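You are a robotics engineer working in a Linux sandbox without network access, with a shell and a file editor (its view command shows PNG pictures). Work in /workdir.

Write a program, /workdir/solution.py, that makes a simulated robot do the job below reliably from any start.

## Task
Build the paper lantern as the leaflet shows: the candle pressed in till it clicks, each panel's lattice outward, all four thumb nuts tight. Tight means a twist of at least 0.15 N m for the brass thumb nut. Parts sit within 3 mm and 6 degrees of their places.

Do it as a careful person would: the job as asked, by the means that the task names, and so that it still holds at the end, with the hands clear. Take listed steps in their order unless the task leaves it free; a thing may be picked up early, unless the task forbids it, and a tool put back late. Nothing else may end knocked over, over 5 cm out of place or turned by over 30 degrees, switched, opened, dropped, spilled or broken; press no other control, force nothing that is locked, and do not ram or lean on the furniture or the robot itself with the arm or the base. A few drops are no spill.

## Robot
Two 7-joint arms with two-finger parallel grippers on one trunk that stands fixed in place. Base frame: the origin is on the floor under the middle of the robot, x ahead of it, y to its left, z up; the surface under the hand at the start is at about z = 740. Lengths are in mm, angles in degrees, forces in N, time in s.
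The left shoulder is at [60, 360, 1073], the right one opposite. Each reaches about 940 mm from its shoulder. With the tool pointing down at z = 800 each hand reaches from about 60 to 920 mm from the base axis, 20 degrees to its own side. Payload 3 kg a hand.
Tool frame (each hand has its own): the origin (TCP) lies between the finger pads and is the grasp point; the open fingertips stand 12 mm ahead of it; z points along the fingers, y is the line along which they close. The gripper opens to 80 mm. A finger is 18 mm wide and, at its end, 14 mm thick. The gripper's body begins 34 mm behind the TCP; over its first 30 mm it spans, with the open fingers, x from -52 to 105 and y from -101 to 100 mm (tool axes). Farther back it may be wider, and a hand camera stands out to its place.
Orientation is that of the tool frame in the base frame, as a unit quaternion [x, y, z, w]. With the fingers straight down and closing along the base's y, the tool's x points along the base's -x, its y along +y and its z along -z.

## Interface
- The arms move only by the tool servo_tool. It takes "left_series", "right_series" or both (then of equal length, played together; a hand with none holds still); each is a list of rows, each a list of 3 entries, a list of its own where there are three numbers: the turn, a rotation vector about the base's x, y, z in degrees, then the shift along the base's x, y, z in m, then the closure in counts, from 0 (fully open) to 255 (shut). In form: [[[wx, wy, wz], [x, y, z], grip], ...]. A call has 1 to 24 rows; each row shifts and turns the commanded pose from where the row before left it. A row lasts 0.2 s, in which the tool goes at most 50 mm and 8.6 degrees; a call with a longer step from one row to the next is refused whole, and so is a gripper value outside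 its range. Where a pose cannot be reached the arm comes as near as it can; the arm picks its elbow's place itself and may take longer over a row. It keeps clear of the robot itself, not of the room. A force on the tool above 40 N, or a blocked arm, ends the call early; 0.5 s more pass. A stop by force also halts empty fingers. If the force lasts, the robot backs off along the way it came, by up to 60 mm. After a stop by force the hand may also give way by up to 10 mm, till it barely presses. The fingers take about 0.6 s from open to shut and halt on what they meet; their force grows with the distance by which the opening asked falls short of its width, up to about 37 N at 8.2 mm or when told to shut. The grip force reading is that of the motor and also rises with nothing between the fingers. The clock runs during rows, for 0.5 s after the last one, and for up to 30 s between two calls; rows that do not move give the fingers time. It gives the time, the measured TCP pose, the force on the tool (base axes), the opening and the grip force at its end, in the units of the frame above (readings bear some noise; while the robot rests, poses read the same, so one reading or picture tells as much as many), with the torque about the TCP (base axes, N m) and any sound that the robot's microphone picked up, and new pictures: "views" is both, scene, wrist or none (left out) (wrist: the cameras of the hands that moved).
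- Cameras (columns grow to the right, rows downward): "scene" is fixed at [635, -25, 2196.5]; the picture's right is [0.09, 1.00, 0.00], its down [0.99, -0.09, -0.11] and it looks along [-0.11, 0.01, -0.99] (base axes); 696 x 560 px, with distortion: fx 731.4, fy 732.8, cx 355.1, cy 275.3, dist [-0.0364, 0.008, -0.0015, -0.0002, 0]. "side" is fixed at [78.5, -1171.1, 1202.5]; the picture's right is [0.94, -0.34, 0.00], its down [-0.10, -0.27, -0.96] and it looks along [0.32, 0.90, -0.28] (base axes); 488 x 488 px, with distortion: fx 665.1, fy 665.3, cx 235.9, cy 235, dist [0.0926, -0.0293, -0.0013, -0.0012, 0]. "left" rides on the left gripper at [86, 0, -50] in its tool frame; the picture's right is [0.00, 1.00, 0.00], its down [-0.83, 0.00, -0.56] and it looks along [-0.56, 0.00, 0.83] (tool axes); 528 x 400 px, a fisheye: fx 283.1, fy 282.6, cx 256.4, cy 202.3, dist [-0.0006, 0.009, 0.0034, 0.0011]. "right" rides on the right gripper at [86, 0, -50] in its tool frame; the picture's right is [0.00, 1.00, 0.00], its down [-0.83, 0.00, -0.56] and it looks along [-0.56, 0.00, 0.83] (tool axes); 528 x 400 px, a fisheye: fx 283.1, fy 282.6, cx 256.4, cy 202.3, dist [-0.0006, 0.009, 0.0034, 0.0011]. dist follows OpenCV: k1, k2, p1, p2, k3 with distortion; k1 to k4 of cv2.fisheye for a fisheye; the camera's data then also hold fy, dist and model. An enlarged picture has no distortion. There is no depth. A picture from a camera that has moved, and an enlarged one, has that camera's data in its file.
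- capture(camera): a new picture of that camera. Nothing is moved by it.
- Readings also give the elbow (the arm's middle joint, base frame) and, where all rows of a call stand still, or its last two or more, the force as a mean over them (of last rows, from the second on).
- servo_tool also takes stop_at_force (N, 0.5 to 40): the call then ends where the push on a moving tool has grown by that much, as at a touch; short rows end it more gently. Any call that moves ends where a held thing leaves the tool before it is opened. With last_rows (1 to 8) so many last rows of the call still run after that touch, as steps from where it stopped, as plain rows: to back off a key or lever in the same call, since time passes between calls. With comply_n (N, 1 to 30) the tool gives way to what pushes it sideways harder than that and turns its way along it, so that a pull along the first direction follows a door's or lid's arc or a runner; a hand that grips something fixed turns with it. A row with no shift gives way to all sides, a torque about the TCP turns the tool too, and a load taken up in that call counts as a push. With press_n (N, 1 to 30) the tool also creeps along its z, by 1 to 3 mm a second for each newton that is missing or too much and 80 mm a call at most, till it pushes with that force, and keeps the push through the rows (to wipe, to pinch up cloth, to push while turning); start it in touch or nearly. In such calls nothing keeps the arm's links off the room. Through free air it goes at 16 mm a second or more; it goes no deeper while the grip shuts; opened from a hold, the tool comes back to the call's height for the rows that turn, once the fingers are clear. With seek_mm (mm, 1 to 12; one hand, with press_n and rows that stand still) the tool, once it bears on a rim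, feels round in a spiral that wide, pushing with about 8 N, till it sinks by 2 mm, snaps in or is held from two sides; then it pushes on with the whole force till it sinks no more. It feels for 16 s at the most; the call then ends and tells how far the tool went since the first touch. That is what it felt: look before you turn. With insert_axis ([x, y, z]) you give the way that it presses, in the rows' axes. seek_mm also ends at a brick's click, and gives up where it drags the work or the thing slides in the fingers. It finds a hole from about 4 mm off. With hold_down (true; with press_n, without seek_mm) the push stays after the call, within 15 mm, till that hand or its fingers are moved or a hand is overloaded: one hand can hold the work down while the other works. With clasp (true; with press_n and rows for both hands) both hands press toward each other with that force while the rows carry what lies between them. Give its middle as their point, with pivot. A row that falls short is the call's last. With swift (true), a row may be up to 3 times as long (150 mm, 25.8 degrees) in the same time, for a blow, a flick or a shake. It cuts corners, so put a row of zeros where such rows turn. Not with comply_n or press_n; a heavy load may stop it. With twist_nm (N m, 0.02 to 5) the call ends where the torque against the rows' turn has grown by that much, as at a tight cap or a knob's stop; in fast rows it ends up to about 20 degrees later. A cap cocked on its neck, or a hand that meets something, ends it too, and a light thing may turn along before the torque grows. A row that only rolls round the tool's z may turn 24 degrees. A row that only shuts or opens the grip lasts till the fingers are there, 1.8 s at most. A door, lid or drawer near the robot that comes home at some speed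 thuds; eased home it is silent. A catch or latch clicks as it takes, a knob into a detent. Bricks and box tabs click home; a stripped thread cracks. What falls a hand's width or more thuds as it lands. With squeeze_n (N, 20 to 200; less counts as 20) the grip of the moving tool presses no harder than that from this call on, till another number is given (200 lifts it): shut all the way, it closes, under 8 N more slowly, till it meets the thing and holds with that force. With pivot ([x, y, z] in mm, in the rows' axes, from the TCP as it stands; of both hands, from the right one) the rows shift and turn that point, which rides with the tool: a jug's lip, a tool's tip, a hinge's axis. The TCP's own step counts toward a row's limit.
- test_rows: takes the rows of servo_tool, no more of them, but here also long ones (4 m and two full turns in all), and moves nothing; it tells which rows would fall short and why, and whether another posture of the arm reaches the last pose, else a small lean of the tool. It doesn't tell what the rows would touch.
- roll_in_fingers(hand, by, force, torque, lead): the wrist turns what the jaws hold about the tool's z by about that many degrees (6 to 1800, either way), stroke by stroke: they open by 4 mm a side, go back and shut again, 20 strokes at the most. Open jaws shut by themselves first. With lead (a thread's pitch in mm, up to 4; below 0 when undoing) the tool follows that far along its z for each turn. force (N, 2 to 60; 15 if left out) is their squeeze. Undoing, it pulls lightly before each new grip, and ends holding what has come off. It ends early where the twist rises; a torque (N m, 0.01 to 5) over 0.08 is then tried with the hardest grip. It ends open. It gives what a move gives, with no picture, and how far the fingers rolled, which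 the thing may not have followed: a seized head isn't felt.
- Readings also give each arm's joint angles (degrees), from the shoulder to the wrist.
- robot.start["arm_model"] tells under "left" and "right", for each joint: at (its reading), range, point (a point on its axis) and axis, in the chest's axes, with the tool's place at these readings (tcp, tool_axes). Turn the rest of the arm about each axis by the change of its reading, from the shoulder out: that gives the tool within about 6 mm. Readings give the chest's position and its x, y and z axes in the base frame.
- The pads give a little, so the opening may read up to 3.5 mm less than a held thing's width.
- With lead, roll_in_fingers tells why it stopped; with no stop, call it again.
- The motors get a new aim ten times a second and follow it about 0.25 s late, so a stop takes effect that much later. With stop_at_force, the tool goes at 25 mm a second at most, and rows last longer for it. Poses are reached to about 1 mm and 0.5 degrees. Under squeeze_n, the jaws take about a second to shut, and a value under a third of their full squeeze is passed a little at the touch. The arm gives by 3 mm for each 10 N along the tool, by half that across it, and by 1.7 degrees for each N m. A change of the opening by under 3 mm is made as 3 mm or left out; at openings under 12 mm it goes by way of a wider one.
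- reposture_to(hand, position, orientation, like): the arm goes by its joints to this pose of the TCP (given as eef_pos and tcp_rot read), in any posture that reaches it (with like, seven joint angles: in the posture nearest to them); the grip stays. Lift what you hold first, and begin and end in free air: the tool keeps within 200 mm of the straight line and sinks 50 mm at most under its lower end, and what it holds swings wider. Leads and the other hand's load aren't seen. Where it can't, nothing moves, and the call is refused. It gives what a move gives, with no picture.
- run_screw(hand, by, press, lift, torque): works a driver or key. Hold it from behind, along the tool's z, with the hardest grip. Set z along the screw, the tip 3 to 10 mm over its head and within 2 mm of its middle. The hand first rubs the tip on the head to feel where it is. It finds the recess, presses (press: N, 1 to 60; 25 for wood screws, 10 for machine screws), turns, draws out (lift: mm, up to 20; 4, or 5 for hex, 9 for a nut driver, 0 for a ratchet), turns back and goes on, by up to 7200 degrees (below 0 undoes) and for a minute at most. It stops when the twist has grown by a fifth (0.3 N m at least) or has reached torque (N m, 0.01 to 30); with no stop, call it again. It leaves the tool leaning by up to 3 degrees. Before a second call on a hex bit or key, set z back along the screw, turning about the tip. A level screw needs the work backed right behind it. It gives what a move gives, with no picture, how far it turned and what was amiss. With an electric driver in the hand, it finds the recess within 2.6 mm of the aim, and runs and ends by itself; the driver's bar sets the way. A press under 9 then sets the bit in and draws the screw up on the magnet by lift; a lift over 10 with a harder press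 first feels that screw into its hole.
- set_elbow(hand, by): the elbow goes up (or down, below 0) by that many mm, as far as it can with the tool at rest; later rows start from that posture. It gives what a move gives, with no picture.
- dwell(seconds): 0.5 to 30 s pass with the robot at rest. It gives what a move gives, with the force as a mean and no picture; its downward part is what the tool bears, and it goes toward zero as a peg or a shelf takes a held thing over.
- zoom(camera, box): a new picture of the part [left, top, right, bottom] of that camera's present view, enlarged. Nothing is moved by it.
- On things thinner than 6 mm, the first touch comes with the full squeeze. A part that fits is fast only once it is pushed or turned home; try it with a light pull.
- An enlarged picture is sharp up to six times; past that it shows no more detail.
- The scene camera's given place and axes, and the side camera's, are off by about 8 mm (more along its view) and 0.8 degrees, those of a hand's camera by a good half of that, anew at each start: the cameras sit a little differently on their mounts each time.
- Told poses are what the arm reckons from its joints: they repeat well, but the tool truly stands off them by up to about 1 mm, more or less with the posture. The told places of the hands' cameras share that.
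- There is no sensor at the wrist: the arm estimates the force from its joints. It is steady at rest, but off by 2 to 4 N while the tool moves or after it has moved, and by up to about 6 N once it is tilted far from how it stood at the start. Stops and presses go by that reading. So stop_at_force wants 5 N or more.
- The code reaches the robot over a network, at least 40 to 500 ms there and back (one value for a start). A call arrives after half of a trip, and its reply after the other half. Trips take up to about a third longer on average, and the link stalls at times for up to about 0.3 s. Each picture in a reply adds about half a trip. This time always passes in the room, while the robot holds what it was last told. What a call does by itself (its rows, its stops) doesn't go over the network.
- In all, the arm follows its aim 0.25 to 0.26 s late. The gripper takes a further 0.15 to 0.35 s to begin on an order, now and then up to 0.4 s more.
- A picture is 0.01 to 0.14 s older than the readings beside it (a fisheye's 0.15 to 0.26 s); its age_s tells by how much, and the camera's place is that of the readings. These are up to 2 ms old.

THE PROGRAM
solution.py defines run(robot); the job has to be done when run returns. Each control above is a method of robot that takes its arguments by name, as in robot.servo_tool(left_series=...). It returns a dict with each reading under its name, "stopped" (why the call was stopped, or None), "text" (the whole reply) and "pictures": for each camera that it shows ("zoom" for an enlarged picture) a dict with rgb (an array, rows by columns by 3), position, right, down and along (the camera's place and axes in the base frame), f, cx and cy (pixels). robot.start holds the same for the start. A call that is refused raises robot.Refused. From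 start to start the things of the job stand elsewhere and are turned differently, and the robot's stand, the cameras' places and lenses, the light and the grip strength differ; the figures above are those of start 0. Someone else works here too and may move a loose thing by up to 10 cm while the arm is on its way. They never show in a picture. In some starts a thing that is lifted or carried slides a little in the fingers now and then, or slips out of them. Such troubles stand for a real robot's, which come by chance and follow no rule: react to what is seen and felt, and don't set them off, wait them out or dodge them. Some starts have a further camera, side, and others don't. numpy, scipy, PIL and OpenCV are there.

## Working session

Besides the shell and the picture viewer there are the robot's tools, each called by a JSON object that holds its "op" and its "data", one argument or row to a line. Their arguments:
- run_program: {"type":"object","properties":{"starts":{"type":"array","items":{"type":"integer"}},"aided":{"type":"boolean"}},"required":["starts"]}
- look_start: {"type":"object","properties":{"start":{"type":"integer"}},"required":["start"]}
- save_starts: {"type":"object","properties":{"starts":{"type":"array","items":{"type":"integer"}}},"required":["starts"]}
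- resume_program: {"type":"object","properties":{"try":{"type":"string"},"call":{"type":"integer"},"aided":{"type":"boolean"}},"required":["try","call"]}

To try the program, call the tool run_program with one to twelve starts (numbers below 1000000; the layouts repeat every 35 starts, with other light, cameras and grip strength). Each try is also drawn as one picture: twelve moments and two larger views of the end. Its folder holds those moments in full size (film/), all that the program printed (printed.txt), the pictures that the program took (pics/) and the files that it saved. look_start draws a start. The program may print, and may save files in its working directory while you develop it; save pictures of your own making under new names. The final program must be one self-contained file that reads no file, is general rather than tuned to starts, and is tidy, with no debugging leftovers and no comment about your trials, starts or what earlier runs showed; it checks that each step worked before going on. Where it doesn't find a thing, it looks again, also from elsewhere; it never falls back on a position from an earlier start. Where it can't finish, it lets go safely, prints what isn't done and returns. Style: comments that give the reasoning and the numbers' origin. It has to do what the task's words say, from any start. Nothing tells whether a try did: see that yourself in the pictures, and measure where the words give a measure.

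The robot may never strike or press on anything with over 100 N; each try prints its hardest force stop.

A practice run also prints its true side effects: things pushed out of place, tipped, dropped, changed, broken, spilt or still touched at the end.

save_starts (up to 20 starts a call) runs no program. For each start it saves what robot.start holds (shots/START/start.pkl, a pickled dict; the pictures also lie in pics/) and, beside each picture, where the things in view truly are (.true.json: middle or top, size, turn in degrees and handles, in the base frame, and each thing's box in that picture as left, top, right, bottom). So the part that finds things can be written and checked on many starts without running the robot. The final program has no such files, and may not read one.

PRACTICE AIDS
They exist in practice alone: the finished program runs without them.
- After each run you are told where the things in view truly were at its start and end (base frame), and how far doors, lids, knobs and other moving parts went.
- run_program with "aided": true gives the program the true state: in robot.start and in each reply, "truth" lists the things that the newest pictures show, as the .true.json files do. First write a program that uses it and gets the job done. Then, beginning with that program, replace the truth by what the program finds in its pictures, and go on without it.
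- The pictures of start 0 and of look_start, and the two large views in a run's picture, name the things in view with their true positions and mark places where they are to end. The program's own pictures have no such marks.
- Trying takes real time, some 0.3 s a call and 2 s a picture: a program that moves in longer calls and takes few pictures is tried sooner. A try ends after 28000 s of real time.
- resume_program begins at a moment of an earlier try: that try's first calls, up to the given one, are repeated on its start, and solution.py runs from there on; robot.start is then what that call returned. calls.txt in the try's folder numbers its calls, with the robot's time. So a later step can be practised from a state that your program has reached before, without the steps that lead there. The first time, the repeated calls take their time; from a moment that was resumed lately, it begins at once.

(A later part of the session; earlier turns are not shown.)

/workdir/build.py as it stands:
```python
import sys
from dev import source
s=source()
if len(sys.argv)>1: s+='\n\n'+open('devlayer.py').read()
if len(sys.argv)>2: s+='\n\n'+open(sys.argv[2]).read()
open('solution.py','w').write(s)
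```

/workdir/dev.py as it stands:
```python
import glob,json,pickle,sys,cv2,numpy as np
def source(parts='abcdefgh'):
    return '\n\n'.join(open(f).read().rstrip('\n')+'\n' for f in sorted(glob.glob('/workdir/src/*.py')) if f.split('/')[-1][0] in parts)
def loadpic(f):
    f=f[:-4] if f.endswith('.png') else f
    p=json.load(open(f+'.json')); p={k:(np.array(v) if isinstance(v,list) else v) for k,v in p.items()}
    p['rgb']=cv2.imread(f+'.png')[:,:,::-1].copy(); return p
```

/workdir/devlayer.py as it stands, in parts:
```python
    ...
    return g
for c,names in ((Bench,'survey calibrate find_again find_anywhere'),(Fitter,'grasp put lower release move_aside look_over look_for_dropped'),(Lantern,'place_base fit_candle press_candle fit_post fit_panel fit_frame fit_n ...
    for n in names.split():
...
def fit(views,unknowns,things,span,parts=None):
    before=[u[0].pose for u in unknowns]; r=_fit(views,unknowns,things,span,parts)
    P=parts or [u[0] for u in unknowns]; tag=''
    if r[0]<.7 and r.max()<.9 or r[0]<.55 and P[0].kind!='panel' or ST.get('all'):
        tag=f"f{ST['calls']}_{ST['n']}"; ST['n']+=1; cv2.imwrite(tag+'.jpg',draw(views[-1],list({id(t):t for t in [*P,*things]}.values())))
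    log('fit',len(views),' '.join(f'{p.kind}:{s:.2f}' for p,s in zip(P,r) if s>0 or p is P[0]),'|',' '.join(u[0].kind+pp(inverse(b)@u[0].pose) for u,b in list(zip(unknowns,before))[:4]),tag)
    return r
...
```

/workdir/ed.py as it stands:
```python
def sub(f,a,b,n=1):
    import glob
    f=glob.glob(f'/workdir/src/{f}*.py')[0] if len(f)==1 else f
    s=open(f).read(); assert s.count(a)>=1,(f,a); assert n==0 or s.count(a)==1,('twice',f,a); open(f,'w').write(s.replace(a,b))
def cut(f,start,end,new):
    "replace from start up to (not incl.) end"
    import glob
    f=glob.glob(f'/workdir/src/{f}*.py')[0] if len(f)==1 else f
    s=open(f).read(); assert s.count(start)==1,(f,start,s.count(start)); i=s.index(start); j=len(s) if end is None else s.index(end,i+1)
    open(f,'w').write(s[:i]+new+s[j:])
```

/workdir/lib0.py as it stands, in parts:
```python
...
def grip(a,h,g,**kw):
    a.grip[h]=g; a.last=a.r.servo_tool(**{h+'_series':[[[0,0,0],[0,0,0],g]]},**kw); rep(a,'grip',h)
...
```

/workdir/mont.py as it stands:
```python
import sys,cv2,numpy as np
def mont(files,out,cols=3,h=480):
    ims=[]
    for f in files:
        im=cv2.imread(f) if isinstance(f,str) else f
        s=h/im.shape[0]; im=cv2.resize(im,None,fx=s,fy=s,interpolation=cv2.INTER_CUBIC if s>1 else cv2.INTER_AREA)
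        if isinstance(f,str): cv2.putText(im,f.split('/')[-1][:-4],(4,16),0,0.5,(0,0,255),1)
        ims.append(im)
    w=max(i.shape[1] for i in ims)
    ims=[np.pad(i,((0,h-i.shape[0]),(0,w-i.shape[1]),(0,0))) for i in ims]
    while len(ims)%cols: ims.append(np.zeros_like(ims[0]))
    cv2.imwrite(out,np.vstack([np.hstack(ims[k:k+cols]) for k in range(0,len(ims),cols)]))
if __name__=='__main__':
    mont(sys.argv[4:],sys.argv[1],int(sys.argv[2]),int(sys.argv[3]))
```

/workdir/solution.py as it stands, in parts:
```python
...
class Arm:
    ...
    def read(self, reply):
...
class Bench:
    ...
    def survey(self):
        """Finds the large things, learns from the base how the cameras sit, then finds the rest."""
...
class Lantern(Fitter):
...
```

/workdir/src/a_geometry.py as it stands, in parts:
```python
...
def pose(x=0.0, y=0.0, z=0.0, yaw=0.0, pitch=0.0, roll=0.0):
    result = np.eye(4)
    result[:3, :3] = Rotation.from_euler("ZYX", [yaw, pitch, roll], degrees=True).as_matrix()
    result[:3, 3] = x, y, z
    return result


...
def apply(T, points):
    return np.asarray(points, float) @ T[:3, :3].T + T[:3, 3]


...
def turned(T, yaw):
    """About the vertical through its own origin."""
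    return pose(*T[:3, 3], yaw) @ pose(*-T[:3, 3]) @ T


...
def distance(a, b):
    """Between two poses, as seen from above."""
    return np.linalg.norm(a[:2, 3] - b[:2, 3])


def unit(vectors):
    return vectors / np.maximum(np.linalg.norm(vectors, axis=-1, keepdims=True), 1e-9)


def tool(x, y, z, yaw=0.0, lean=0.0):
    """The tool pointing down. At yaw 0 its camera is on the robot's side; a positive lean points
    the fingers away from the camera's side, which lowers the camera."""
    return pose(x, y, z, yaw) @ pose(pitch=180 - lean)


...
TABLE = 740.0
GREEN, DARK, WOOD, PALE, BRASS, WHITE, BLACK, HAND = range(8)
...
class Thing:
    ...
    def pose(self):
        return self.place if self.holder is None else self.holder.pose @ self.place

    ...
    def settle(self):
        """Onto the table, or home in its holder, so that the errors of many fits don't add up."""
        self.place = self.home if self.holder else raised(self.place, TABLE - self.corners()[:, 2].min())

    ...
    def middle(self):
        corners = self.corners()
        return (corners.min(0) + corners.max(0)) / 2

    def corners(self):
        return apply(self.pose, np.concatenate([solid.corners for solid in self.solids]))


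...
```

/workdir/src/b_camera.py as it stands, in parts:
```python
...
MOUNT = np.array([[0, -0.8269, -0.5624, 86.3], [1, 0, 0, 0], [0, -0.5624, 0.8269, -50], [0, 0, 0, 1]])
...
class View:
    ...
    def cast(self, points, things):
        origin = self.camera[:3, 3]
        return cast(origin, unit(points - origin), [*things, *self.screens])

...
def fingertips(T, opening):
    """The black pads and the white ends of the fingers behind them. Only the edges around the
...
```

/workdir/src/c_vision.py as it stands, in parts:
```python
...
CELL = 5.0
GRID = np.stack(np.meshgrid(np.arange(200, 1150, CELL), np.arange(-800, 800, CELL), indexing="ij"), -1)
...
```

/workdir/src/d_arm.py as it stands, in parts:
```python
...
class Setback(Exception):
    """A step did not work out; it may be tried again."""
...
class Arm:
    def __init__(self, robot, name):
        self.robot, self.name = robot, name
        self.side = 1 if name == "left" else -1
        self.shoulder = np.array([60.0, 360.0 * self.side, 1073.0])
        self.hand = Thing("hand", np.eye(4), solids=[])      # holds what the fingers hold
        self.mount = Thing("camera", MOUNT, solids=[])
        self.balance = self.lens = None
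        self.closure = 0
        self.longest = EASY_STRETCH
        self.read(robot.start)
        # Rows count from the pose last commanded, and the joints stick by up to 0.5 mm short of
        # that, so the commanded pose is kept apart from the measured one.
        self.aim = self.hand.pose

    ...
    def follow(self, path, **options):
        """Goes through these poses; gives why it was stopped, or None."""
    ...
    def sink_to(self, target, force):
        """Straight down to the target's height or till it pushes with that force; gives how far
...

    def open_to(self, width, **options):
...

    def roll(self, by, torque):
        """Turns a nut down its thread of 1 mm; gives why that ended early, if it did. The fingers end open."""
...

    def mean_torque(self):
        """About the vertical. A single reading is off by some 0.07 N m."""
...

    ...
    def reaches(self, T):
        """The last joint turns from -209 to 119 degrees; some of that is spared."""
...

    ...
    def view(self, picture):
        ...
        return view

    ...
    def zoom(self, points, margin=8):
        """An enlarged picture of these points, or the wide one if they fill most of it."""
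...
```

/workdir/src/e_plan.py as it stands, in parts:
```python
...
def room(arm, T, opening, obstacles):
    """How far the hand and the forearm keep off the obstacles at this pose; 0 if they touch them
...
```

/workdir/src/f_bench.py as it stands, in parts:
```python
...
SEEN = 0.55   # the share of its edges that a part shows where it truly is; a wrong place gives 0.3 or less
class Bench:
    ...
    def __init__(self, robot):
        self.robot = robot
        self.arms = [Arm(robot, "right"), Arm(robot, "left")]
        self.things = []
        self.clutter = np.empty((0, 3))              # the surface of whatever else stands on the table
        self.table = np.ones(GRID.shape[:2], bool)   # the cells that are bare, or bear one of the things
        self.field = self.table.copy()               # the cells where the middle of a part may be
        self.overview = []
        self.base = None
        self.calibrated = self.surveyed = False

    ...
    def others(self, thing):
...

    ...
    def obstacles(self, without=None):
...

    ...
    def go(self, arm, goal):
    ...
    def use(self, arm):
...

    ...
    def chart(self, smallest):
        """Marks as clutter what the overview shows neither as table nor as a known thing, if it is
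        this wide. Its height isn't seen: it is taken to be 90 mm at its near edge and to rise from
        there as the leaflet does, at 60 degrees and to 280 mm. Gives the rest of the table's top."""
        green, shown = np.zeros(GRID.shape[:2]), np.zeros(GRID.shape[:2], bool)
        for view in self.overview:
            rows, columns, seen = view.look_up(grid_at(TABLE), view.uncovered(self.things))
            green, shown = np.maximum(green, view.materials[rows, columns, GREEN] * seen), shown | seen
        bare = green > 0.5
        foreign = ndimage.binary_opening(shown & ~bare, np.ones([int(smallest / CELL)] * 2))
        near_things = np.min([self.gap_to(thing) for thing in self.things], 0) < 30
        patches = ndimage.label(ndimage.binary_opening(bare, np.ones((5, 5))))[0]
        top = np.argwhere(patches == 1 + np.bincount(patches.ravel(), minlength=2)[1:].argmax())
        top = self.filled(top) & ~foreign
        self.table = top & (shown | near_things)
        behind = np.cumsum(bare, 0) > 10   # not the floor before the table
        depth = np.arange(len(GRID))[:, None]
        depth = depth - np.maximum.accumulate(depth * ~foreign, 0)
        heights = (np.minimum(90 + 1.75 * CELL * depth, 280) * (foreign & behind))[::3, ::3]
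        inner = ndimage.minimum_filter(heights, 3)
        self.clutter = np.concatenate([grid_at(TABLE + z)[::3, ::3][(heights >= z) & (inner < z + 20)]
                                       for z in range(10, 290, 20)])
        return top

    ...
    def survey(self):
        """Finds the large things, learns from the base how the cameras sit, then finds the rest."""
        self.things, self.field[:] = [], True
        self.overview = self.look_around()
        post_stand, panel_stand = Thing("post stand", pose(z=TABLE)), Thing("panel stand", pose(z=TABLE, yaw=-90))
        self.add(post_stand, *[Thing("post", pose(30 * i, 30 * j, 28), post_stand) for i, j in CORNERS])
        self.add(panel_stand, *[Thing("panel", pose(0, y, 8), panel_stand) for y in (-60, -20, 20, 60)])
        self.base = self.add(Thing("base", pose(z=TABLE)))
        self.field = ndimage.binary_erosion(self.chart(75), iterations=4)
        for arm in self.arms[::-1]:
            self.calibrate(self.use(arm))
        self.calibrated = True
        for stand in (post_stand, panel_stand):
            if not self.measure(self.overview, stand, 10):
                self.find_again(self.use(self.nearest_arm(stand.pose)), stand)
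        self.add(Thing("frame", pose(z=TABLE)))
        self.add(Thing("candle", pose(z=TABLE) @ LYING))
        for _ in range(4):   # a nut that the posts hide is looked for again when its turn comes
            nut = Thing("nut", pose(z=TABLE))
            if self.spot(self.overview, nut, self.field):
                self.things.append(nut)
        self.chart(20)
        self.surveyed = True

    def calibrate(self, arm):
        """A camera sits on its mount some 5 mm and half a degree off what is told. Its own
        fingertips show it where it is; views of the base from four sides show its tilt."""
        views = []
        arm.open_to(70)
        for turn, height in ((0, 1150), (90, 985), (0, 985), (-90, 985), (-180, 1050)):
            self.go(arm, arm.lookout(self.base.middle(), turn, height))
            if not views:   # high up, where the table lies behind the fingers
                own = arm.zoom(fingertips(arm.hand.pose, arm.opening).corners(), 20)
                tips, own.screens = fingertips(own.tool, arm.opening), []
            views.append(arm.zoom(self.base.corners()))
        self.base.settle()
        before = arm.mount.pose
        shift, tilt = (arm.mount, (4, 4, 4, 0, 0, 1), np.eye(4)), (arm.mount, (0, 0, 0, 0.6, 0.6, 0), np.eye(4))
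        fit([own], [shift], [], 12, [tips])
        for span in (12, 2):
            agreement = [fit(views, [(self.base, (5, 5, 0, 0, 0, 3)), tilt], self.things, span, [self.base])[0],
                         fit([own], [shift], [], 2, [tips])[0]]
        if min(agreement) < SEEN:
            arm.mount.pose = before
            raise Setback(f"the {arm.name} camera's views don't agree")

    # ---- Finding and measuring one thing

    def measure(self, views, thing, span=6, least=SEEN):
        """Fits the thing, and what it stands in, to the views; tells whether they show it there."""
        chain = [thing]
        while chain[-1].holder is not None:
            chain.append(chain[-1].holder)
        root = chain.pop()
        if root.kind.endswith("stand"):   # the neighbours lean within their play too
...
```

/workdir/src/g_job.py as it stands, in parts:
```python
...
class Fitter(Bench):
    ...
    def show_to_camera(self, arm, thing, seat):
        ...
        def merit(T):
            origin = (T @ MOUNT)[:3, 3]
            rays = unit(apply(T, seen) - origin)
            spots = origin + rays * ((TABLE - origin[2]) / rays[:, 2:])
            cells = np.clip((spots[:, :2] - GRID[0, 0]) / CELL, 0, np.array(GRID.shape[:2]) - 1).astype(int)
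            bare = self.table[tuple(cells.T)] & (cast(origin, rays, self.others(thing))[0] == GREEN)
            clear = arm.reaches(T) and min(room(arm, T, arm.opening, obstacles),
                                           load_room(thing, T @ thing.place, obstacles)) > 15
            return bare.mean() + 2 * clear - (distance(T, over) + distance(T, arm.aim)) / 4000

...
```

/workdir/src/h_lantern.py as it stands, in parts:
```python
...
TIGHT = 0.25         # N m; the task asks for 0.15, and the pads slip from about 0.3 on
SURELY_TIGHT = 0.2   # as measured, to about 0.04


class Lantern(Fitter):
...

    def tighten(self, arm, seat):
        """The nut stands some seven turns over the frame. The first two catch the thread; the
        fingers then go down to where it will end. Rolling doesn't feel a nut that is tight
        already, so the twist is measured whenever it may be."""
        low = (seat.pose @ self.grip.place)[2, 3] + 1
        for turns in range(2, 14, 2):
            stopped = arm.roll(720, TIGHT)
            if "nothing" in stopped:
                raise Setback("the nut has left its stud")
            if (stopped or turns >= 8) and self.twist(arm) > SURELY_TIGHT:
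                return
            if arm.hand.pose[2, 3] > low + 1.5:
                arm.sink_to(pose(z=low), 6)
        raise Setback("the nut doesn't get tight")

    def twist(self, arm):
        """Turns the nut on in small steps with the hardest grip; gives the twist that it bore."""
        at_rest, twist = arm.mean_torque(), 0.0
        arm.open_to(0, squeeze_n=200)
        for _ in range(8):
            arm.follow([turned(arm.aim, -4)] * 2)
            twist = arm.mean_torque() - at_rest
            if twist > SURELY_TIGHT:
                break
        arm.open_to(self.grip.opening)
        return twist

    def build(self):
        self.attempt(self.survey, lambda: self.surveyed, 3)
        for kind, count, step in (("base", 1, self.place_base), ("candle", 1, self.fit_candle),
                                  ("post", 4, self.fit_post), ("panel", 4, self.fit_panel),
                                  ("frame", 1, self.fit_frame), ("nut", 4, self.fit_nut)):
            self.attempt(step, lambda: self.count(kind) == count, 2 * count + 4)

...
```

View /workdir/m.png

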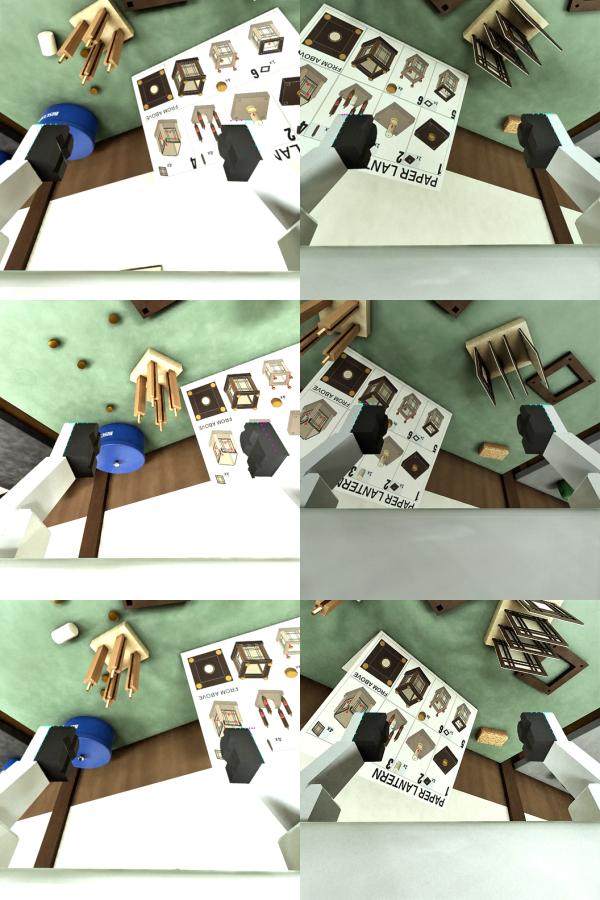

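```bash
cd /workdir; cat e11.py; cat runs/026_start0/printed.txt | cut -c1-220 | head -70; cat ed.py
```

```text
def run(robot):
    np.set_printoptions(precision=2,suppress=True)
    a=Arm(robot,'left'); a.closure=int(255*(1-a.opening/80))
    def tr():
        r=robot.capture(camera='left'); T=r['truth']
        if isinstance(T,dict): T=sum(T.values(),[])
        n=[t for t in T if 'nut' in t['name'] and t['centre'][2]>850]; b=[t for t in T if 'frame' in t['name']]; p=[t for t in T if 'post' in t['name'] and np.hypot(t['centre'][0]-389,t['centre'][1]+17)<20]
        return [(t['centre'][2],t['yaw']) for t in n[:1]],[t['yaw'] for t in b[:1]+p[:1]]
    def step(d):
        a.follow([turned(a.aim,d)]*3); return a.torque[2]
    print('start',a.opening,tr(),a.reply['left_joint angles'][6])
    print('free',[step(d) for d in (-3,-3,-3,3,3,3)])
    print(a.roll(720,.25),a.reply['text'][:300].replace('\n',' '),tr(),a.reply['left_joint angles'][6])
    print('free',[step(d) for d in (3,3,3,-3,-3,-3)])
    a.open_to(0,squeeze_n=200); print(a.opening,a.torque,tr())
    for k in range(14):
        t=step(-1.5 if k<6 else -4); print(k,round(tool_yaw(a.hand.pose),1),t,a.reply.get('heard'),tr())
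    a.open_to(36); print(a.torque,tr())
start 36.0 ([(923.0, -147.0)], [-132.0, -46.0]) -51.1
free [np.float64(-0.04), np.float64(0.1), np.float64(-0.06), np.float64(0.15), np.float64(0.13), np.float64(0.11)]
(192.0, True) time_s: 846.6 left_eef_pos: [389.1, -16.9, 928.2] left_tcp_rot: [0.773, 0.634, 0.012, -0.008] left_ft_force: [0.1, 0.2, 1.2] left_mean force: [0.08, 0.16, 1.3] left_ft_torque: [0.03, -0.04, 0.03] left_openi
free [np.float64(0.0), np.float64(0.04), np.float64(0.05), np.float64(0.14), np.float64(0.04), np.float64(-0.04)]
22.9 [-0.03 -0.09 -0.06] ([(922.0, 40.0)], [-131.0, -45.0])
0 -102.5 0.13 None ([(922.0, 39.0)], [-132.0, -46.0])
1 -103.8 0.31 None ([(923.0, 37.0)], [-133.0, -47.0])
2 -105.3 0.23 None ([(923.0, 36.0)], [-134.0, -48.0])
3 -106.8 0.29 None ([(923.0, 34.0)], [-134.0, -48.0])
4 -108.0 0.26 None ([(923.0, 33.0)], [-134.0, -48.0])
5 -109.6 0.41 None ([(923.0, 32.0)], [-134.0, -48.0])
6 -113.8 0.28 None ([(923.0, 31.0)], [-134.0, -48.0])
7 -117.7 0.26 None ([(923.0, 31.0)], [-133.0, -47.0])
8 -121.9 0.21 None ([(923.0, 31.0)], [-133.0, -47.0])
9 -126.1 0.13 None ([(923.0, 32.0)], [-133.0, -47.0])
10 -130.1 0.01 None ([(923.0, 32.0)], [-133.0, -47.0])
11 -133.7 0.28 None ([(923.0, 31.0)], [-133.0, -47.0])
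12 -137.7 0.36 None ([(923.0, 29.0)], [-134.0, -48.0])
13 -141.7 0.39 None ([(923.0, 26.0)], [-134.0, -48.0])
[ 0.1  -0.07 -0.01] ([(922.0, 28.0)], [-132.0, -46.0])
def sub(f,a,b,n=1):
    import glob
    f=glob.glob(f'/workdir/src/{f}*.py')[0] if len(f)==1 else f
    s=open(f).read(); assert s.count(a)>=1,(f,a); assert n==0 or s.count(a)==1,('twice',f,a); open(f,'w').write(s.replace(a,b))
def cut(f,start,end,new):
    "replace from start up to (not incl.) end"
    import glob
    f=glob.glob(f'/workdir/src/{f}*.py')[0] if len(f)==1 else f
    s=open(f).read(); assert s.count(start)==1,(f,start,s.count(start)); i=s.index(start); j=len(s) if end is None else s.index(end,i+1)
    open(f,'w').write(s[:i]+new+s[j:])
```

```bash
cd /workdir && for s in 1 2; do echo == $s; grep -E "roll|twist|tighten|!!" runs/027_start$s/log.txt | cut -c1-260 | head -40; done; ls runs/027_start2 | grep -v -E "^(f[0-9]|step)"
```

```text
== 1
 391    693   > tighten  right seat(366.6 39.1 914.0|81.4 0.0 0.0)
 392    744     roll None 720.0 6 [365.9, 39.2, 933.4] F [0.1, -0.6, -0.1] T [0.03, -0.05, -0.06] None
 394    796     roll None 720.0 6 [366.7, 39.5, 928.6] F [0.6, -1.3, 0.7] T [-0.02, 0.08, -0.08] None
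 395    847     roll None 720.0 6 [366.7, 39.0, 927.2] F [0.4, 0.0, 1.2] T [-0.09, 0.03, -0.08] None
 396    906     roll None 720.0 6 [365.8, 40.4, 927.6] F [0.4, -0.6, 1.5] T [-0.05, 0.04, -0.14] None
 460    985     twist  right => 0.01
 461   1015     roll the twist at the wrist rose to the torque asked for 287.0 4 [365.5, 39.9, 927.7] F [0.9, 0.5, 0.9] T [-0.2, 0.01, -0.16] None
 525   1094     twist  right => 0.05
 526   1130     roll the twist at the wrist rose to the torque asked for 184.0 4 [365.4, 39.5, 927.7] F [0.5, 0.6, 0.2] T [-0.18, -0.02, -0.21] None
 590   1209     twist  right => 0.14
 590   1209     !! tighten the nut doesn't get tight
== 2
 171    356   !! confirm the post is not in its place
 395    709   > tighten  right seat(356.9 -12.3 914.0|77.0 0.0 0.0)
 396    760     roll None 720.0 6 [354.7, -12.2, 933.1] F [0.3, -0.4, -0.5] T [0.06, 0.01, 0.01] None
 398    814     roll None 720.0 6 [354.7, -13.3, 927.0] F [2.4, -0.7, -0.6] T [0.36, 0.12, 0.01] None
 399    867     roll None 720.0 6 [356.8, -13.8, 927.8] F [0.1, -0.2, -1.1] T [0.18, 0.03, -0.07] None
 400    880     roll the twist at the wrist rose to the torque asked for 21.0 2 [355.5, -12.8, 928.0] F [1.6, -1.0, -0.5] T [0.22, 0.09, -0.16] None
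 415    898     twist  right => 0.30
 437    929   > tighten  right seat(441.7 -96.1 914.0|-42.7 0.0 0.0)
 438    980     roll None 720.0 6 [441.0, -95.8, 931.7] F [1.2, 0.7, -0.6] T [-0.05, 0.05, 0.02] None
 440   1033     roll None 720.0 6 [442.4, -96.2, 927.4] F [0.8, 0.6, 0.0] T [-0.09, 0.05, 0.13] None
 441   1094     roll None 720.0 6 [442.5, -95.5, 929.0] F [1.9, -0.5, -0.9] T [0.12, 0.1, 0.03] None
 442   1109     roll the twist at the wrist rose to the torque asked for 32.0 2 [442.2, -95.6, 928.8] F [0.7, -0.8, 0.2] T [0.16, 0.07, 0.1] None
 506   1181     twist  right => 0.06
 507   1219     roll the twist at the wrist rose to the torque asked for 175.0 5 [441.8, -95.2, 928.7] F [1.4, -0.2, -0.8] T [0.1, 0.13, -0.05] None
 529   1244     twist  right => 0.21
 550   1274   > tighten  right seat(439.6 74.6 914.0|77.4 0.0 0.0)
 551   1325     roll None 720.0 6 [438.5, 75.0, 937.0] F [2.4, 0.2, -0.7] T [-0.07, 0.19, -0.08] None
 553   1379     roll None 720.0 6 [437.3, 73.6, 928.2] F [0.9, 0.5, -1.6] T [-0.03, 0.01, 0.04] None
 554   1448     roll the twist at the wrist rose to the torque asked for 681.0 8 [440.6, 72.4, 928.3] F [1.0, -0.1, 0.9] T [0.12, -0.02, -0.15] None
 576   1473     twist  right => 0.24
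 600   1505   > tighten  right seat(527.1 -10.8 914.0|-43.8 0.0 0.0)
 601   1556     roll None 720.0 6 [527.5, -10.0, 932.1] F [1.2, 0.7, -0.1] T [-0.14, -0.06, -0.11] None
 603   1609     roll None 720.0 6 [525.9, -10.3, 928.0] F [2.4, 0.2, -1.3] T [0.09, 0.19, -0.01] None
 604   1679     roll the twist at the wrist rose to the torque asked for 683.0 8 [526.0, -9.9, 926.9] F [0.2, -0.5, -1.0] T [0.23, -0.26, 0.03] None
 668   1751     twist  right => 0.15
 669   1779     roll the twist at the wrist rose to the torque asked for 146.0 4 [525.8, -12.4, 926.5] F [1.2, -0.6, 0.2] T [0.3, 0.07, 0.12] None
 733   1851     twist  right => 0.06
 734   1881     roll the twist at the wrist rose to the torque asked for 231.0 4 [524.7, -11.6, 926.8] F [0.7, -0.6, -1.2] T [0.26, -0.04, 0.05] None
 798   1954     twist  right => -0.05
 799   1975     roll the twist at the wrist rose to the torque asked for 1.0 2 [525.3, -11.5, 926.7] F [1.4, 1.1, -0.5] T [0.01, 0.06, 0.02] None
 863   2047     twist  right => 0.18
 863   2047     !! tighten the nut doesn't get tight
calls.txt
film
film.png
log.txt
pics
printed.txt
solution.py
```

```bash
cd /workdir && cat e10.py | head -30; python3 - <<'E'
from ed import *
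sub('f','''        self.field = self.table.copy()               # the cells where the middle of a part may be
''','''        self.bare = self.table.copy()                # those that the overview shows as bare
        self.field = self.table.copy()               # the cells where the middle of a part may be
''')
sub('f','''        bare = green > 0.5
''','''        self.bare = bare = green > 0.5
''')
sub('f','''        self.things, self.field[:] = [], True
''','''        self.things, self.field[:], self.calibrated = [], True, False
''')
sub('f','''        for arm in self.arms[::-1]:
            self.calibrate(self.use(arm))
        self.calibrated = True
''','''        for arm in self.arms[::-1]:
            self.view_fingertips(self.use(arm))
            self.calibrate(arm)
        self.calibrated = True
''')
cut('f','    def calibrate(self, arm):','    # ---- Finding and measuring one thing','''    def backdrop(self, T, points, cells, things):
        """The share of these points (tool frame) that a hand's camera sees against these cells."""
        origin = (T @ MOUNT)[:3, 3]
        rays = unit(apply(T, points) - origin)
        spots = origin + rays * ((TABLE - origin[2]) / rays[:, 2:])
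        index = np.clip((spots[:, :2] - GRID[0, 0]) / CELL, 0, np.array(GRID.shape[:2]) - 1).astype(int)
        return (cells[tuple(index.T)] & (cast(origin, rays, things)[0] == GREEN)).mean()

    def view_fingertips(self, arm):
        """A camera sits on its mount some 5 mm and half a degree off what is told. Its own
        fingertips show it where it is. The tool leans back to have the bare table behind them."""
        arm.open_to(70)
        around = [(9, side * y, z) for side in (-1, 1) for y in range(28, 58, 4) for z in range(-10, 22, 4)]
        places = [tool(x, y * arm.side, 1030, lean=-40) for x in range(350, 650, 40) for y in range(0, 500, 40)]
        places = [T for T in places if arm.reaches(T) and room(arm, T, 70, self.obstacles()) > 30]
        for _ in range(3):
            best = max(places, key=lambda T: self.backdrop(T, around, self.bare, self.things))
            places = [T for T in places if distance(T, best) > 70]
            self.go(arm, best)
            arm.mount.pose = MOUNT
            arm.own_view = view = arm.zoom(fingertips(arm.hand.pose, arm.opening).corners(), 20)
            arm.tips, view.screens = fingertips(view.tool, arm.opening), []
            if fit([view], [(arm.mount, (4, 4, 4, 0, 0, 1), np.eye(4))], [], 12, [arm.tips])[0] > 0.8:
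                return
        raise Setback(f"the {arm.name} camera doesn't show its fingertips plainly")

    def calibrate(self, arm):
        """Views of the base from all sides, from near and far, show how the camera is turned."""
        views = []
        for lookout in ((0, 1120, 200), (90, 985), (0, 985, 60), (-90, 985), (-180, 1050)):
            self.go(arm, arm.lookout(self.base.middle(), *lookout))
            views.append(arm.zoom(self.base.corners()))
        self.base.settle()
        before = arm.mount.pose
        turn, shift = (arm.mount, (0, 0, 0, 0.6, 0.6, 0.2), np.eye(4)), (arm.mount, (4, 4, 4, 0, 0, 0), np.eye(4))
        for span in (12, 2):
            agreement = [fit(views, [(self.base, (5, 5, 0, 0, 0, 3)), turn], self.things, span, [self.base])[0],
                         fit([arm.own_view], [shift], [], 2, [arm.tips])[0]]
        if min(agreement) < SEEN:
            arm.mount.pose = before
            raise Setback(f"the {arm.name} camera's views don't agree")

''')
sub('d','''        self.balance = self.lens = None
''','''        self.balance = self.lens = None
        self.own_view = self.tips = None                     # a picture of the fingertips, and their model
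''')
cut('g','''            origin = (T @ MOUNT)[:3, 3]
            rays = unit(apply(T, seen) - origin)''','''            clear = arm.reaches(T)''','')
sub('g','return bare.mean() + 2 * clear -','return self.backdrop(T, seen, self.table, self.others(thing)) + 2 * clear -')
cut('h','    def tighten(self, arm, seat):','    def build(self):','''    def tighten(self, arm, seat):
        """The nut stands some seven turns over the frame. The first two catch the thread; the
        fingers then go down to where it will end. Rolling doesn't feel a nut that is tight
        already, so the twist is measured whenever it may be."""
        low = (seat.pose @ self.grip.place)[2, 3] + 1
        for turns in range(2, 16, 2):
            stopped = arm.roll(720, TIGHT)
            if "nothing" in stopped:
                raise Setback("the nut has left its stud")
            if arm.hand.pose[2, 3] > low + 1.5:
                arm.sink_to(pose(z=low), 6)
            if (stopped or turns >= 8) and self.twist(arm) > (0.1 if "torque" in stopped else 0.15):
                return
        raise Setback("the nut doesn't get tight")

    def twist(self, arm):
        """Turns the nut on in small steps with the hardest grip; gives the twist that it bears.
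        The pads creep, so it is read right after each step; the first only takes up the play."""
        at_rest, readings = arm.mean_torque(), []
        arm.open_to(0, squeeze_n=200)
        for _ in range(9):
            arm.follow([turned(arm.aim, -4)])
            readings.append(arm.torque[2])
        arm.open_to(self.grip.opening)
        return np.mean(readings[1:]) - at_rest

''')
sub('h','SURELY_TIGHT = 0.2   # as measured, to about 0.04\n','')
E
grep -n "torque" runs/027_start2/log.txt | head -3
```

```text
def run(robot):
    import warnings; np.set_printoptions(precision=1,suppress=True)
    A=[Arm(robot,'right'),Arm(robot,'left')]
    for a in A:
        a.move(raised(a.aim,1120-a.aim[2,3])); a.move(tool(400,560*a.side,1120))
    for a in A:
        a.move(tool(480,400*a.side,1100,lean=-40)); a.follow([a.aim]*2); a.look()
        for o in (70,20):
            a.open_to(o); a.follow([a.aim]*2)
            a.zoom(apply(a.hand.pose,[(x,y,z) for x in(-10,10) for y in (-o/2-16,o/2+16) for z in(-8,13)]),4); print(a.name,a.opening,end='; ')
        a.move(tool(400,560*a.side,1120))
    if robot.start['left_eef_pos'][0]!=627.2: return
    a=A[0]
    for z,yaw,lean in ((756,0,0),(756,0,30),(756,180,-30),(756,180,-42),(756,180,-55),(756,-150,-42),(890,0,0),(890,0,40),(890,180,-40)):
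        lo,hi=700,1000
        for k in range(7):
            d=(lo+hi)/2; T=pose(60,-360,0,14)@tool(d,0,z,yaw,lean)
            way=a.across(a.aim,pose(60,-360,0,14)@tool(650,0,z+100,yaw,lean),np.zeros(2)); way+=line(way[-1],T)
            if a.would_follow(way): lo=d; S=a.stretch(T)
            else: hi=d
        print('\n',z,yaw,lean,round(lo),'stretch',round(S),end='')
345: 400    880     roll the twist at the wrist rose to the torque asked for 21.0 2 [355.5, -12.8, 928.0] F [1.6, -1.0, -0.5] T [0.22, 0.09, -0.16] None
372: 442   1109     roll the twist at the wrist rose to the torque asked for 32.0 2 [442.2, -95.6, 928.8] F [0.7, -0.8, 0.2] T [0.16, 0.07, 0.1] None
375: 507   1219     roll the twist at the wrist rose to the torque asked for 175.0 5 [441.8, -95.2, 928.7] F [1.4, -0.2, -0.8] T [0.1, 0.13, -0.05] None
```

```bash
cd /workdir && cat > x_survey.py <<'E'
def _b(s): s.survey()
Lantern.build=_b
E
sed -i "s/(Bench,'survey calibrate/(Bench,'survey view_fingertips calibrate/" devlayer.py && python3 build.py dev x_survey.py && python3 -c "import ast;ast.parse(open('solution.py').read())"; python3 -m pyflakes solution.py 2>/dev/null | head
```

```text
(no output)
```

{"op": "run_program", "data": {
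  "starts": [1,7]
}}

```text
start 1: the program ran to its end; ended at 112 s after 40 calls; force stops 0; side effects: none; picture: runs/028_start1/film.png
truly, at the start (base frame, mm): lantern base middle [646.0, 28.0, 760.0], turned 161.0 degrees; lantern post middle [670.0, -110.0, 835.0], turned 0.0 degrees; paper panel middle [631.0, 230.0, 812.0], turned -96.0 degrees; lantern post middle [670.0, -170.0, 835.0], turned -90.0 degrees; paper panel middle [675.0, 225.0, 812.0], turned -96.0 degrees; lantern post middle [730.0, -170.0, 835.0], turned 90.0 degrees; paper panel middle [711.0, 221.0, 812.0], turned -96.0 degrees; lantern post middle [730.0, -110.0, 835.0], turned 180.0 degrees; paper panel middle [755.0, 216.0, 812.0], turned -96.0 degrees; lantern top frame middle [470.0, 338.0, 747.0], turned 127.0 degrees; candle middle [667.0, -292.0, 758.0], turned 145.0 degrees; brass thumb nut middle [741.0, -234.0, 748.0], turned -89.0 degrees; brass thumb nut middle [526.0, -115.0, 748.0], turned -71.0 degrees; brass thumb nut middle [863.0, -302.0, 748.0], turned 87.0 degrees; brass thumb nut middle [393.0, -197.0, 748.0], turned 97.0 degrees; post stand middle [700.0, -140.0, 754.0], turned -90.0 degrees
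truly, at the end (base frame, mm): lantern base middle [646.0, 28.0, 760.0], turned 161.0 degrees; lantern post middle [670.0, -110.0, 835.0], turned 0.0 degrees; paper panel middle [631.0, 230.0, 812.0], turned -96.0 degrees; lantern post middle [670.0, -170.0, 835.0], turned -90.0 degrees; paper panel middle [675.0, 225.0, 812.0], turned -96.0 degrees; lantern post middle [730.0, -170.0, 835.0], turned 90.0 degrees; paper panel middle [711.0, 221.0, 812.0], turned -96.0 degrees; lantern post middle [730.0, -110.0, 835.0], turned 180.0 degrees; paper panel middle [755.0, 216.0, 812.0], turned -96.0 degrees; lantern top frame middle [470.0, 338.0, 747.0], turned 127.0 degrees; candle middle [667.0, -292.0, 758.0], turned 145.0 degrees; brass thumb nut middle [741.0, -234.0, 748.0], turned -89.0 degrees; brass thumb nut middle [526.0, -115.0, 748.0], turned -71.0 degrees; brass thumb nut middle [863.0, -302.0, 748.0], turned 87.0 degrees; brass thumb nut middle [393.0, -197.0, 748.0], turned 97.0 degrees
Not fitted: 1 of 1 candle, 4 of 4 post, 4 of 4 panel, 1 of 1 frame, 4 of 4 nut
real 91s cpu 33s sim 111s calls 40

start 7: the program ran to its end; ended at 108 s after 40 calls; force stops 0; side effects: none; picture: runs/028_start7/film.png
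truly, at the start (base frame, mm): lantern base middle [556.0, 25.0, 760.0], turned 178.0 degrees; lantern post middle [749.0, -110.0, 835.0], turned 25.0 degrees; paper panel middle [583.0, 290.0, 812.0], turned -115.0 degrees; lantern post middle [774.0, -164.0, 835.0], turned -65.0 degrees; paper panel middle [623.0, 271.0, 812.0], turned -115.0 degrees; lantern post middle [828.0, -139.0, 835.0], turned 115.0 degrees; paper panel middle [656.0, 256.0, 812.0], turned -115.0 degrees; lantern post middle [803.0, -85.0, 835.0], turned -155.0 degrees; paper panel middle [696.0, 237.0, 812.0], turned -115.0 degrees; lantern top frame middle [607.0, 487.0, 747.0], turned -6.0 degrees; candle middle [435.0, -145.0, 758.0], turned -175.0 degrees; brass thumb nut middle [557.0, -295.0, 748.0], turned 19.0 degrees; brass thumb nut middle [649.0, -284.0, 748.0], turned -71.0 degrees; brass thumb nut middle [592.0, -118.0, 748.0], turned 68.0 degrees; brass thumb nut middle [836.0, -341.0, 748.0], turned 68.0 degrees; panel stand middle [639.0, 263.0, 753.0], turned -115.0 degrees
truly, at the end (base frame, mm): lantern base middle [556.0, 25.0, 760.0], turned 178.0 degrees; lantern post middle [749.0, -110.0, 835.0], turned 25.0 degrees; paper panel middle [583.0, 290.0, 812.0], turned -115.0 degrees; lantern post middle [774.0, -164.0, 835.0], turned -65.0 degrees; paper panel middle [623.0, 271.0, 812.0], turned -115.0 degrees; lantern post middle [828.0, -139.0, 835.0], turned 115.0 degrees; paper panel middle [656.0, 256.0, 812.0], turned -115.0 degrees; lantern post middle [803.0, -85.0, 835.0], turned -155.0 degrees; paper panel middle [696.0, 237.0, 812.0], turned -115.0 degrees; lantern top frame middle [607.0, 487.0, 747.0], turned -6.0 degrees; candle middle [435.0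, -145.0, 758.0], turned -175.0 degrees; brass thumb nut middle [557.0, -295.0, 748.0], turned 19.0 degrees; brass thumb nut middle [649.0, -284.0, 748.0], turned -71.0 degrees; brass thumb nut middle [592.0, -118.0, 748.0], turned 68.0 degrees; brass thumb nut middle [836.0, -341.0, 748.0], turned 68.0 degrees
Not fitted: 1 of 1 candle, 4 of 4 post, 4 of 4 panel, 1 of 1 frame, 4 of 4 nut
real 85s cpu 31s sim 108s calls 40
```

```bash
cd /workdir && for s in 1 7; do cut -c1-230 runs/028_start$s/log.txt | grep -v "^.\{12\}end"; done
```

```text
   0      0 > survey 
  10     19   search post stand(697.0 -144.5 740.0|0.0 0.0 0.0) 0.64
  10     19   search panel stand(689.6 219.2 740.0|-96.7 0.0 0.0) 0.58
  10     19   search base(641.1 23.5 740.0|-18.3 0.0 0.0) 0.68
  10     19   > view_fingertips  left
  13     38     fit 1 fingertips:1.00 | camera(2.5 -0.8 7.4|-0.0 0.0 -0.0) 
  13     38   > calibrate  left
  23     57     fit 5 base:0.98 | base(3.1 5.5 0.0|-0.6 0.0 0.0) camera(0.2 0.2 -0.1|0.1 -0.1 0.1) 
  23     57     fit 1 fingertips:1.00 | camera(0.0 0.0 0.1|-0.0 0.0 -0.0) 
  23     57     fit 5 base:0.98 | base(0.0 0.0 0.0|-0.0 0.0 0.0) camera(0.0 -0.1 -0.1|0.0 -0.0 -0.0) 
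  23     57     fit 1 fingertips:1.00 | camera(0.0 0.3 0.7|0.0 0.0 0.0) 
  25     65   > view_fingertips  right
  28     70     fit 1 fingertips:1.00 | camera(1.9 3.1 4.9|0.2 -0.1 -0.0) 
  28     70   > calibrate  right
  38     88     fit 5 base:0.98 | base(0.2 -0.1 0.0|-0.1 0.0 0.0) camera(-0.5 -0.7 0.3|-0.0 0.3 -0.4) 
  38     88     fit 1 fingertips:1.00 | camera(-0.1 0.0 0.0|0.0 0.0 -0.0) 
  38     88     fit 5 base:0.98 | base(0.0 0.0 0.0|0.0 0.0 0.0) camera(-0.0 -0.1 -0.1|-0.0 0.0 -0.0) 
  38     88     fit 1 fingertips:1.00 | camera(-0.0 0.2 0.7|0.0 0.0 0.0) 
  38     88   fit 4 post stand:0.88 post:0.87 post:0.77 post:0.84 post:0.88 | post stand(2.3 1.3 0.8|-0.0 0.0 0.0) post(2.3 1.5 0.8|1.0 -0.3 -0.3) post(2.3 1.5 0.8|1.1 -0.3 -0.2) post(2.6 1.4 0.8|-0.7 -0.5 -0.4) 
  38     88   fit 4 panel stand:0.94 panel:0.59 panel:0.64 panel:0.61 panel:0.75 | panel stand(-3.0 2.6 -0.5|0.2 0.0 0.0) panel(-1.2 2.7 -0.5|0.8 0.0 1.2) panel(-1.8 2.6 -0.5|-0.5 0.0 -1.2) panel(0.4 2.7 -0.5|0.3 0.0 2.7) 
  38     88   search frame(469.8 338.0 740.0|36.7 0.0 0.0) 0.78
  38     88   fit 4 frame:0.87 | frame(-0.4 -1.2 0.2|0.4 0.0 0.0) 
  38     88   search candle(234.3 -377.0 758.0|-90.0 90.0 0.0) 0.73
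  38     88   fit 4 candle:0.60 | candle(0.0 -2.0 1.1|-0.0 0.0 1.9) f38_0
  38     88   search candle(232.1 -510.5 758.0|-88.3 90.0 0.0) 0.72
  38     88   fit 4 candle:0.66 | candle(0.1 -1.7 4.9|-0.0 0.0 1.3) f38_1
  38     88   search nut(525.8 -118.2 740.0|0.0 0.0 0.0) 0.73
  38     88   fit 4 nut:0.98 | nut(-0.6 0.3 0.5|-1.6 0.0 0.0) 
  38     88   search nut(740.6 -237.2 740.0|0.0 0.0 0.0) 0.71
  38     88   fit 4 nut:0.98 | nut(-0.2 0.3 -0.2|5.9 0.0 0.0) 
  38     88   search nut(862.1 -306.6 740.0|0.0 0.0 0.0) 0.69
  38     88   fit 4 nut:0.98 | nut(-1.3 0.4 0.4|-9.2 0.0 0.0) 
  38     88   search nut(392.9 -199.5 740.0|0.0 0.0 0.0) 0.63
  38     88   fit 4 nut:0.96 | nut(0.9 -0.0 0.6|5.5 0.0 0.0) 
  40    111 mount (1.3 2.6 5.8|0.1 0.2 -0.5)
  40    111 mount (2.8 -0.4 7.9|0.1 -0.1 0.1)
   0      0 > survey 
  10     18   search post stand(789.2 -121.8 740.0|23.3 0.0 0.0) 0.68
  10     18   search panel stand(639.4 268.7 740.0|-116.7 0.0 0.0) 0.49
  10     18   search base(554.4 26.5 740.0|-3.3 0.0 0.0) 0.75
  10     18   > view_fingertips  left
  13     37     fit 1 fingertips:1.00 | camera(-9.4 -1.2 3.8|0.2 -0.2 -0.0) 
  13     37   > calibrate  left
  23     55     fit 5 base:0.98 | base(1.8 -2.4 0.0|0.9 0.0 0.0) camera(-0.4 -0.2 0.1|0.0 0.3 -0.1) 
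  23     55     fit 1 fingertips:1.00 | camera(-0.0 0.0 0.1|0.0 0.0 -0.0) 
  23     55     fit 5 base:0.98 | base(0.0 0.0 0.0|-0.0 0.0 0.0) camera(0.0 -0.1 -0.1|0.0 -0.0 -0.0) 
  23     55     fit 1 fingertips:1.00 | camera(0.0 0.3 0.7|-0.0 0.0 0.0) 
  25     63   > view_fingertips  right
  28     68     fit 1 fingertips:1.00 | camera(-0.7 4.9 -3.8|0.1 -0.0 -0.0) 
  28     68   > calibrate  right
  38     86     fit 5 base:0.97 | base(0.4 0.7 0.0|0.3 0.0 0.0) camera(-0.1 0.1 -0.1|-0.1 0.0 0.1) 
  38     86     fit 1 fingertips:1.00 | camera(-0.0 0.0 0.1|-0.0 0.0 -0.0) 
  38     86     fit 5 base:0.95 | base(0.1 -0.0 0.0|-0.1 0.0 0.0) camera(0.1 -0.1 -0.1|0.1 -0.0 -0.0) 
  38     86     fit 1 fingertips:1.00 | camera(0.0 0.2 0.7|0.0 0.0 -0.0) 
  38     86   fit 4 post stand:0.61 post:0.83 post:0.69 post:0.71 post:0.80 | post stand(-4.4 -2.1 1.9|1.5 0.0 0.0) post(-3.3 -2.8 1.9|1.9 -0.3 -0.2) post(-3.4 -1.1 1.9|1.6 0.5 -0.2) post(-5.6 -1.3 1.9|2.6 -0.4 -0.2) f38_0
  38     86   fit 4 panel stand:0.80 panel:0.49 panel:0.60 panel:0.57 panel:0.48 | panel stand(4.8 1.1 1.5|2.6 0.0 0.0) panel(7.7 1.6 1.5|2.0 0.0 0.8) panel(7.0 1.3 1.5|1.9 0.0 -2.5) panel(6.1 1.2 1.5|2.9 0.0 0.4) 
  38     86   search frame(608.5 490.0 740.0|-6.7 0.0 0.0) 0.75
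  38     86   fit 4 frame:0.71 | frame(-0.5 -3.4 0.4|0.7 0.0 0.0) 
  38     86   search candle(407.1 -147.7 758.0|3.3 90.0 0.0) 0.72
  38     86   fit 4 candle:0.85 | candle(-1.3 -1.7 0.6|0.0 0.0 -2.5) 
  38     86   search nut(591.9 -119.7 740.0|0.0 0.0 0.0) 0.73
  38     86   fit 4 nut:0.93 | nut(-0.4 -0.4 1.3|-0.5 0.0 0.0) 
  38     86   search nut(649.6 -286.5 740.0|0.0 0.0 0.0) 0.72
  38     86   fit 4 nut:0.74 | nut(0.2 1.3 0.8|-7.2 0.0 0.0) 
  38     86   search nut(557.2 -297.8 740.0|0.0 0.0 0.0) 0.71
  38     86   fit 4 nut:0.84 | nut(0.6 1.2 0.6|-0.6 0.0 0.0) 
  38     86   search nut(835.2 -344.2 740.0|0.0 0.0 0.0) 0.68
  38     86   fit 4 nut:0.66 | nut(-0.4 -3.0 0.4|-2.8 0.0 0.0) f38_1
  40    108 mount (-0.8 5.1 -3.2|0.0 -0.0 0.1)
  40    108 mount (-9.8 -1.2 4.5|0.3 0.1 -0.1)
```

```bash
cd /workdir && python3 mont.py m.png 2 400 runs/028_start1/pics/004_right.png runs/028_start1/pics/006_right.png runs/028_start1/f38_1.jpg runs/028_start1/pics/013_zoom.png 2>&1 | tail -1; ls runs/028_start1/pics | grep png | tr '\n' ' '
```

```text
AttributeError: 'NoneType' object has no attribute 'shape'
000_left.png 000_right.png 000_scene.png 000_side.png 004_right.png 006_right.png 010_left.png 013_left.png 017_zoom.png 020_zoom.png 022_zoom.png 025_zoom.png 027_zoom.png 030_zoom.png 037_zoom.png 039_zoom.png 042_zoom.png 044_zoom.png 047_zoom.png 049_zoom.png 
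```

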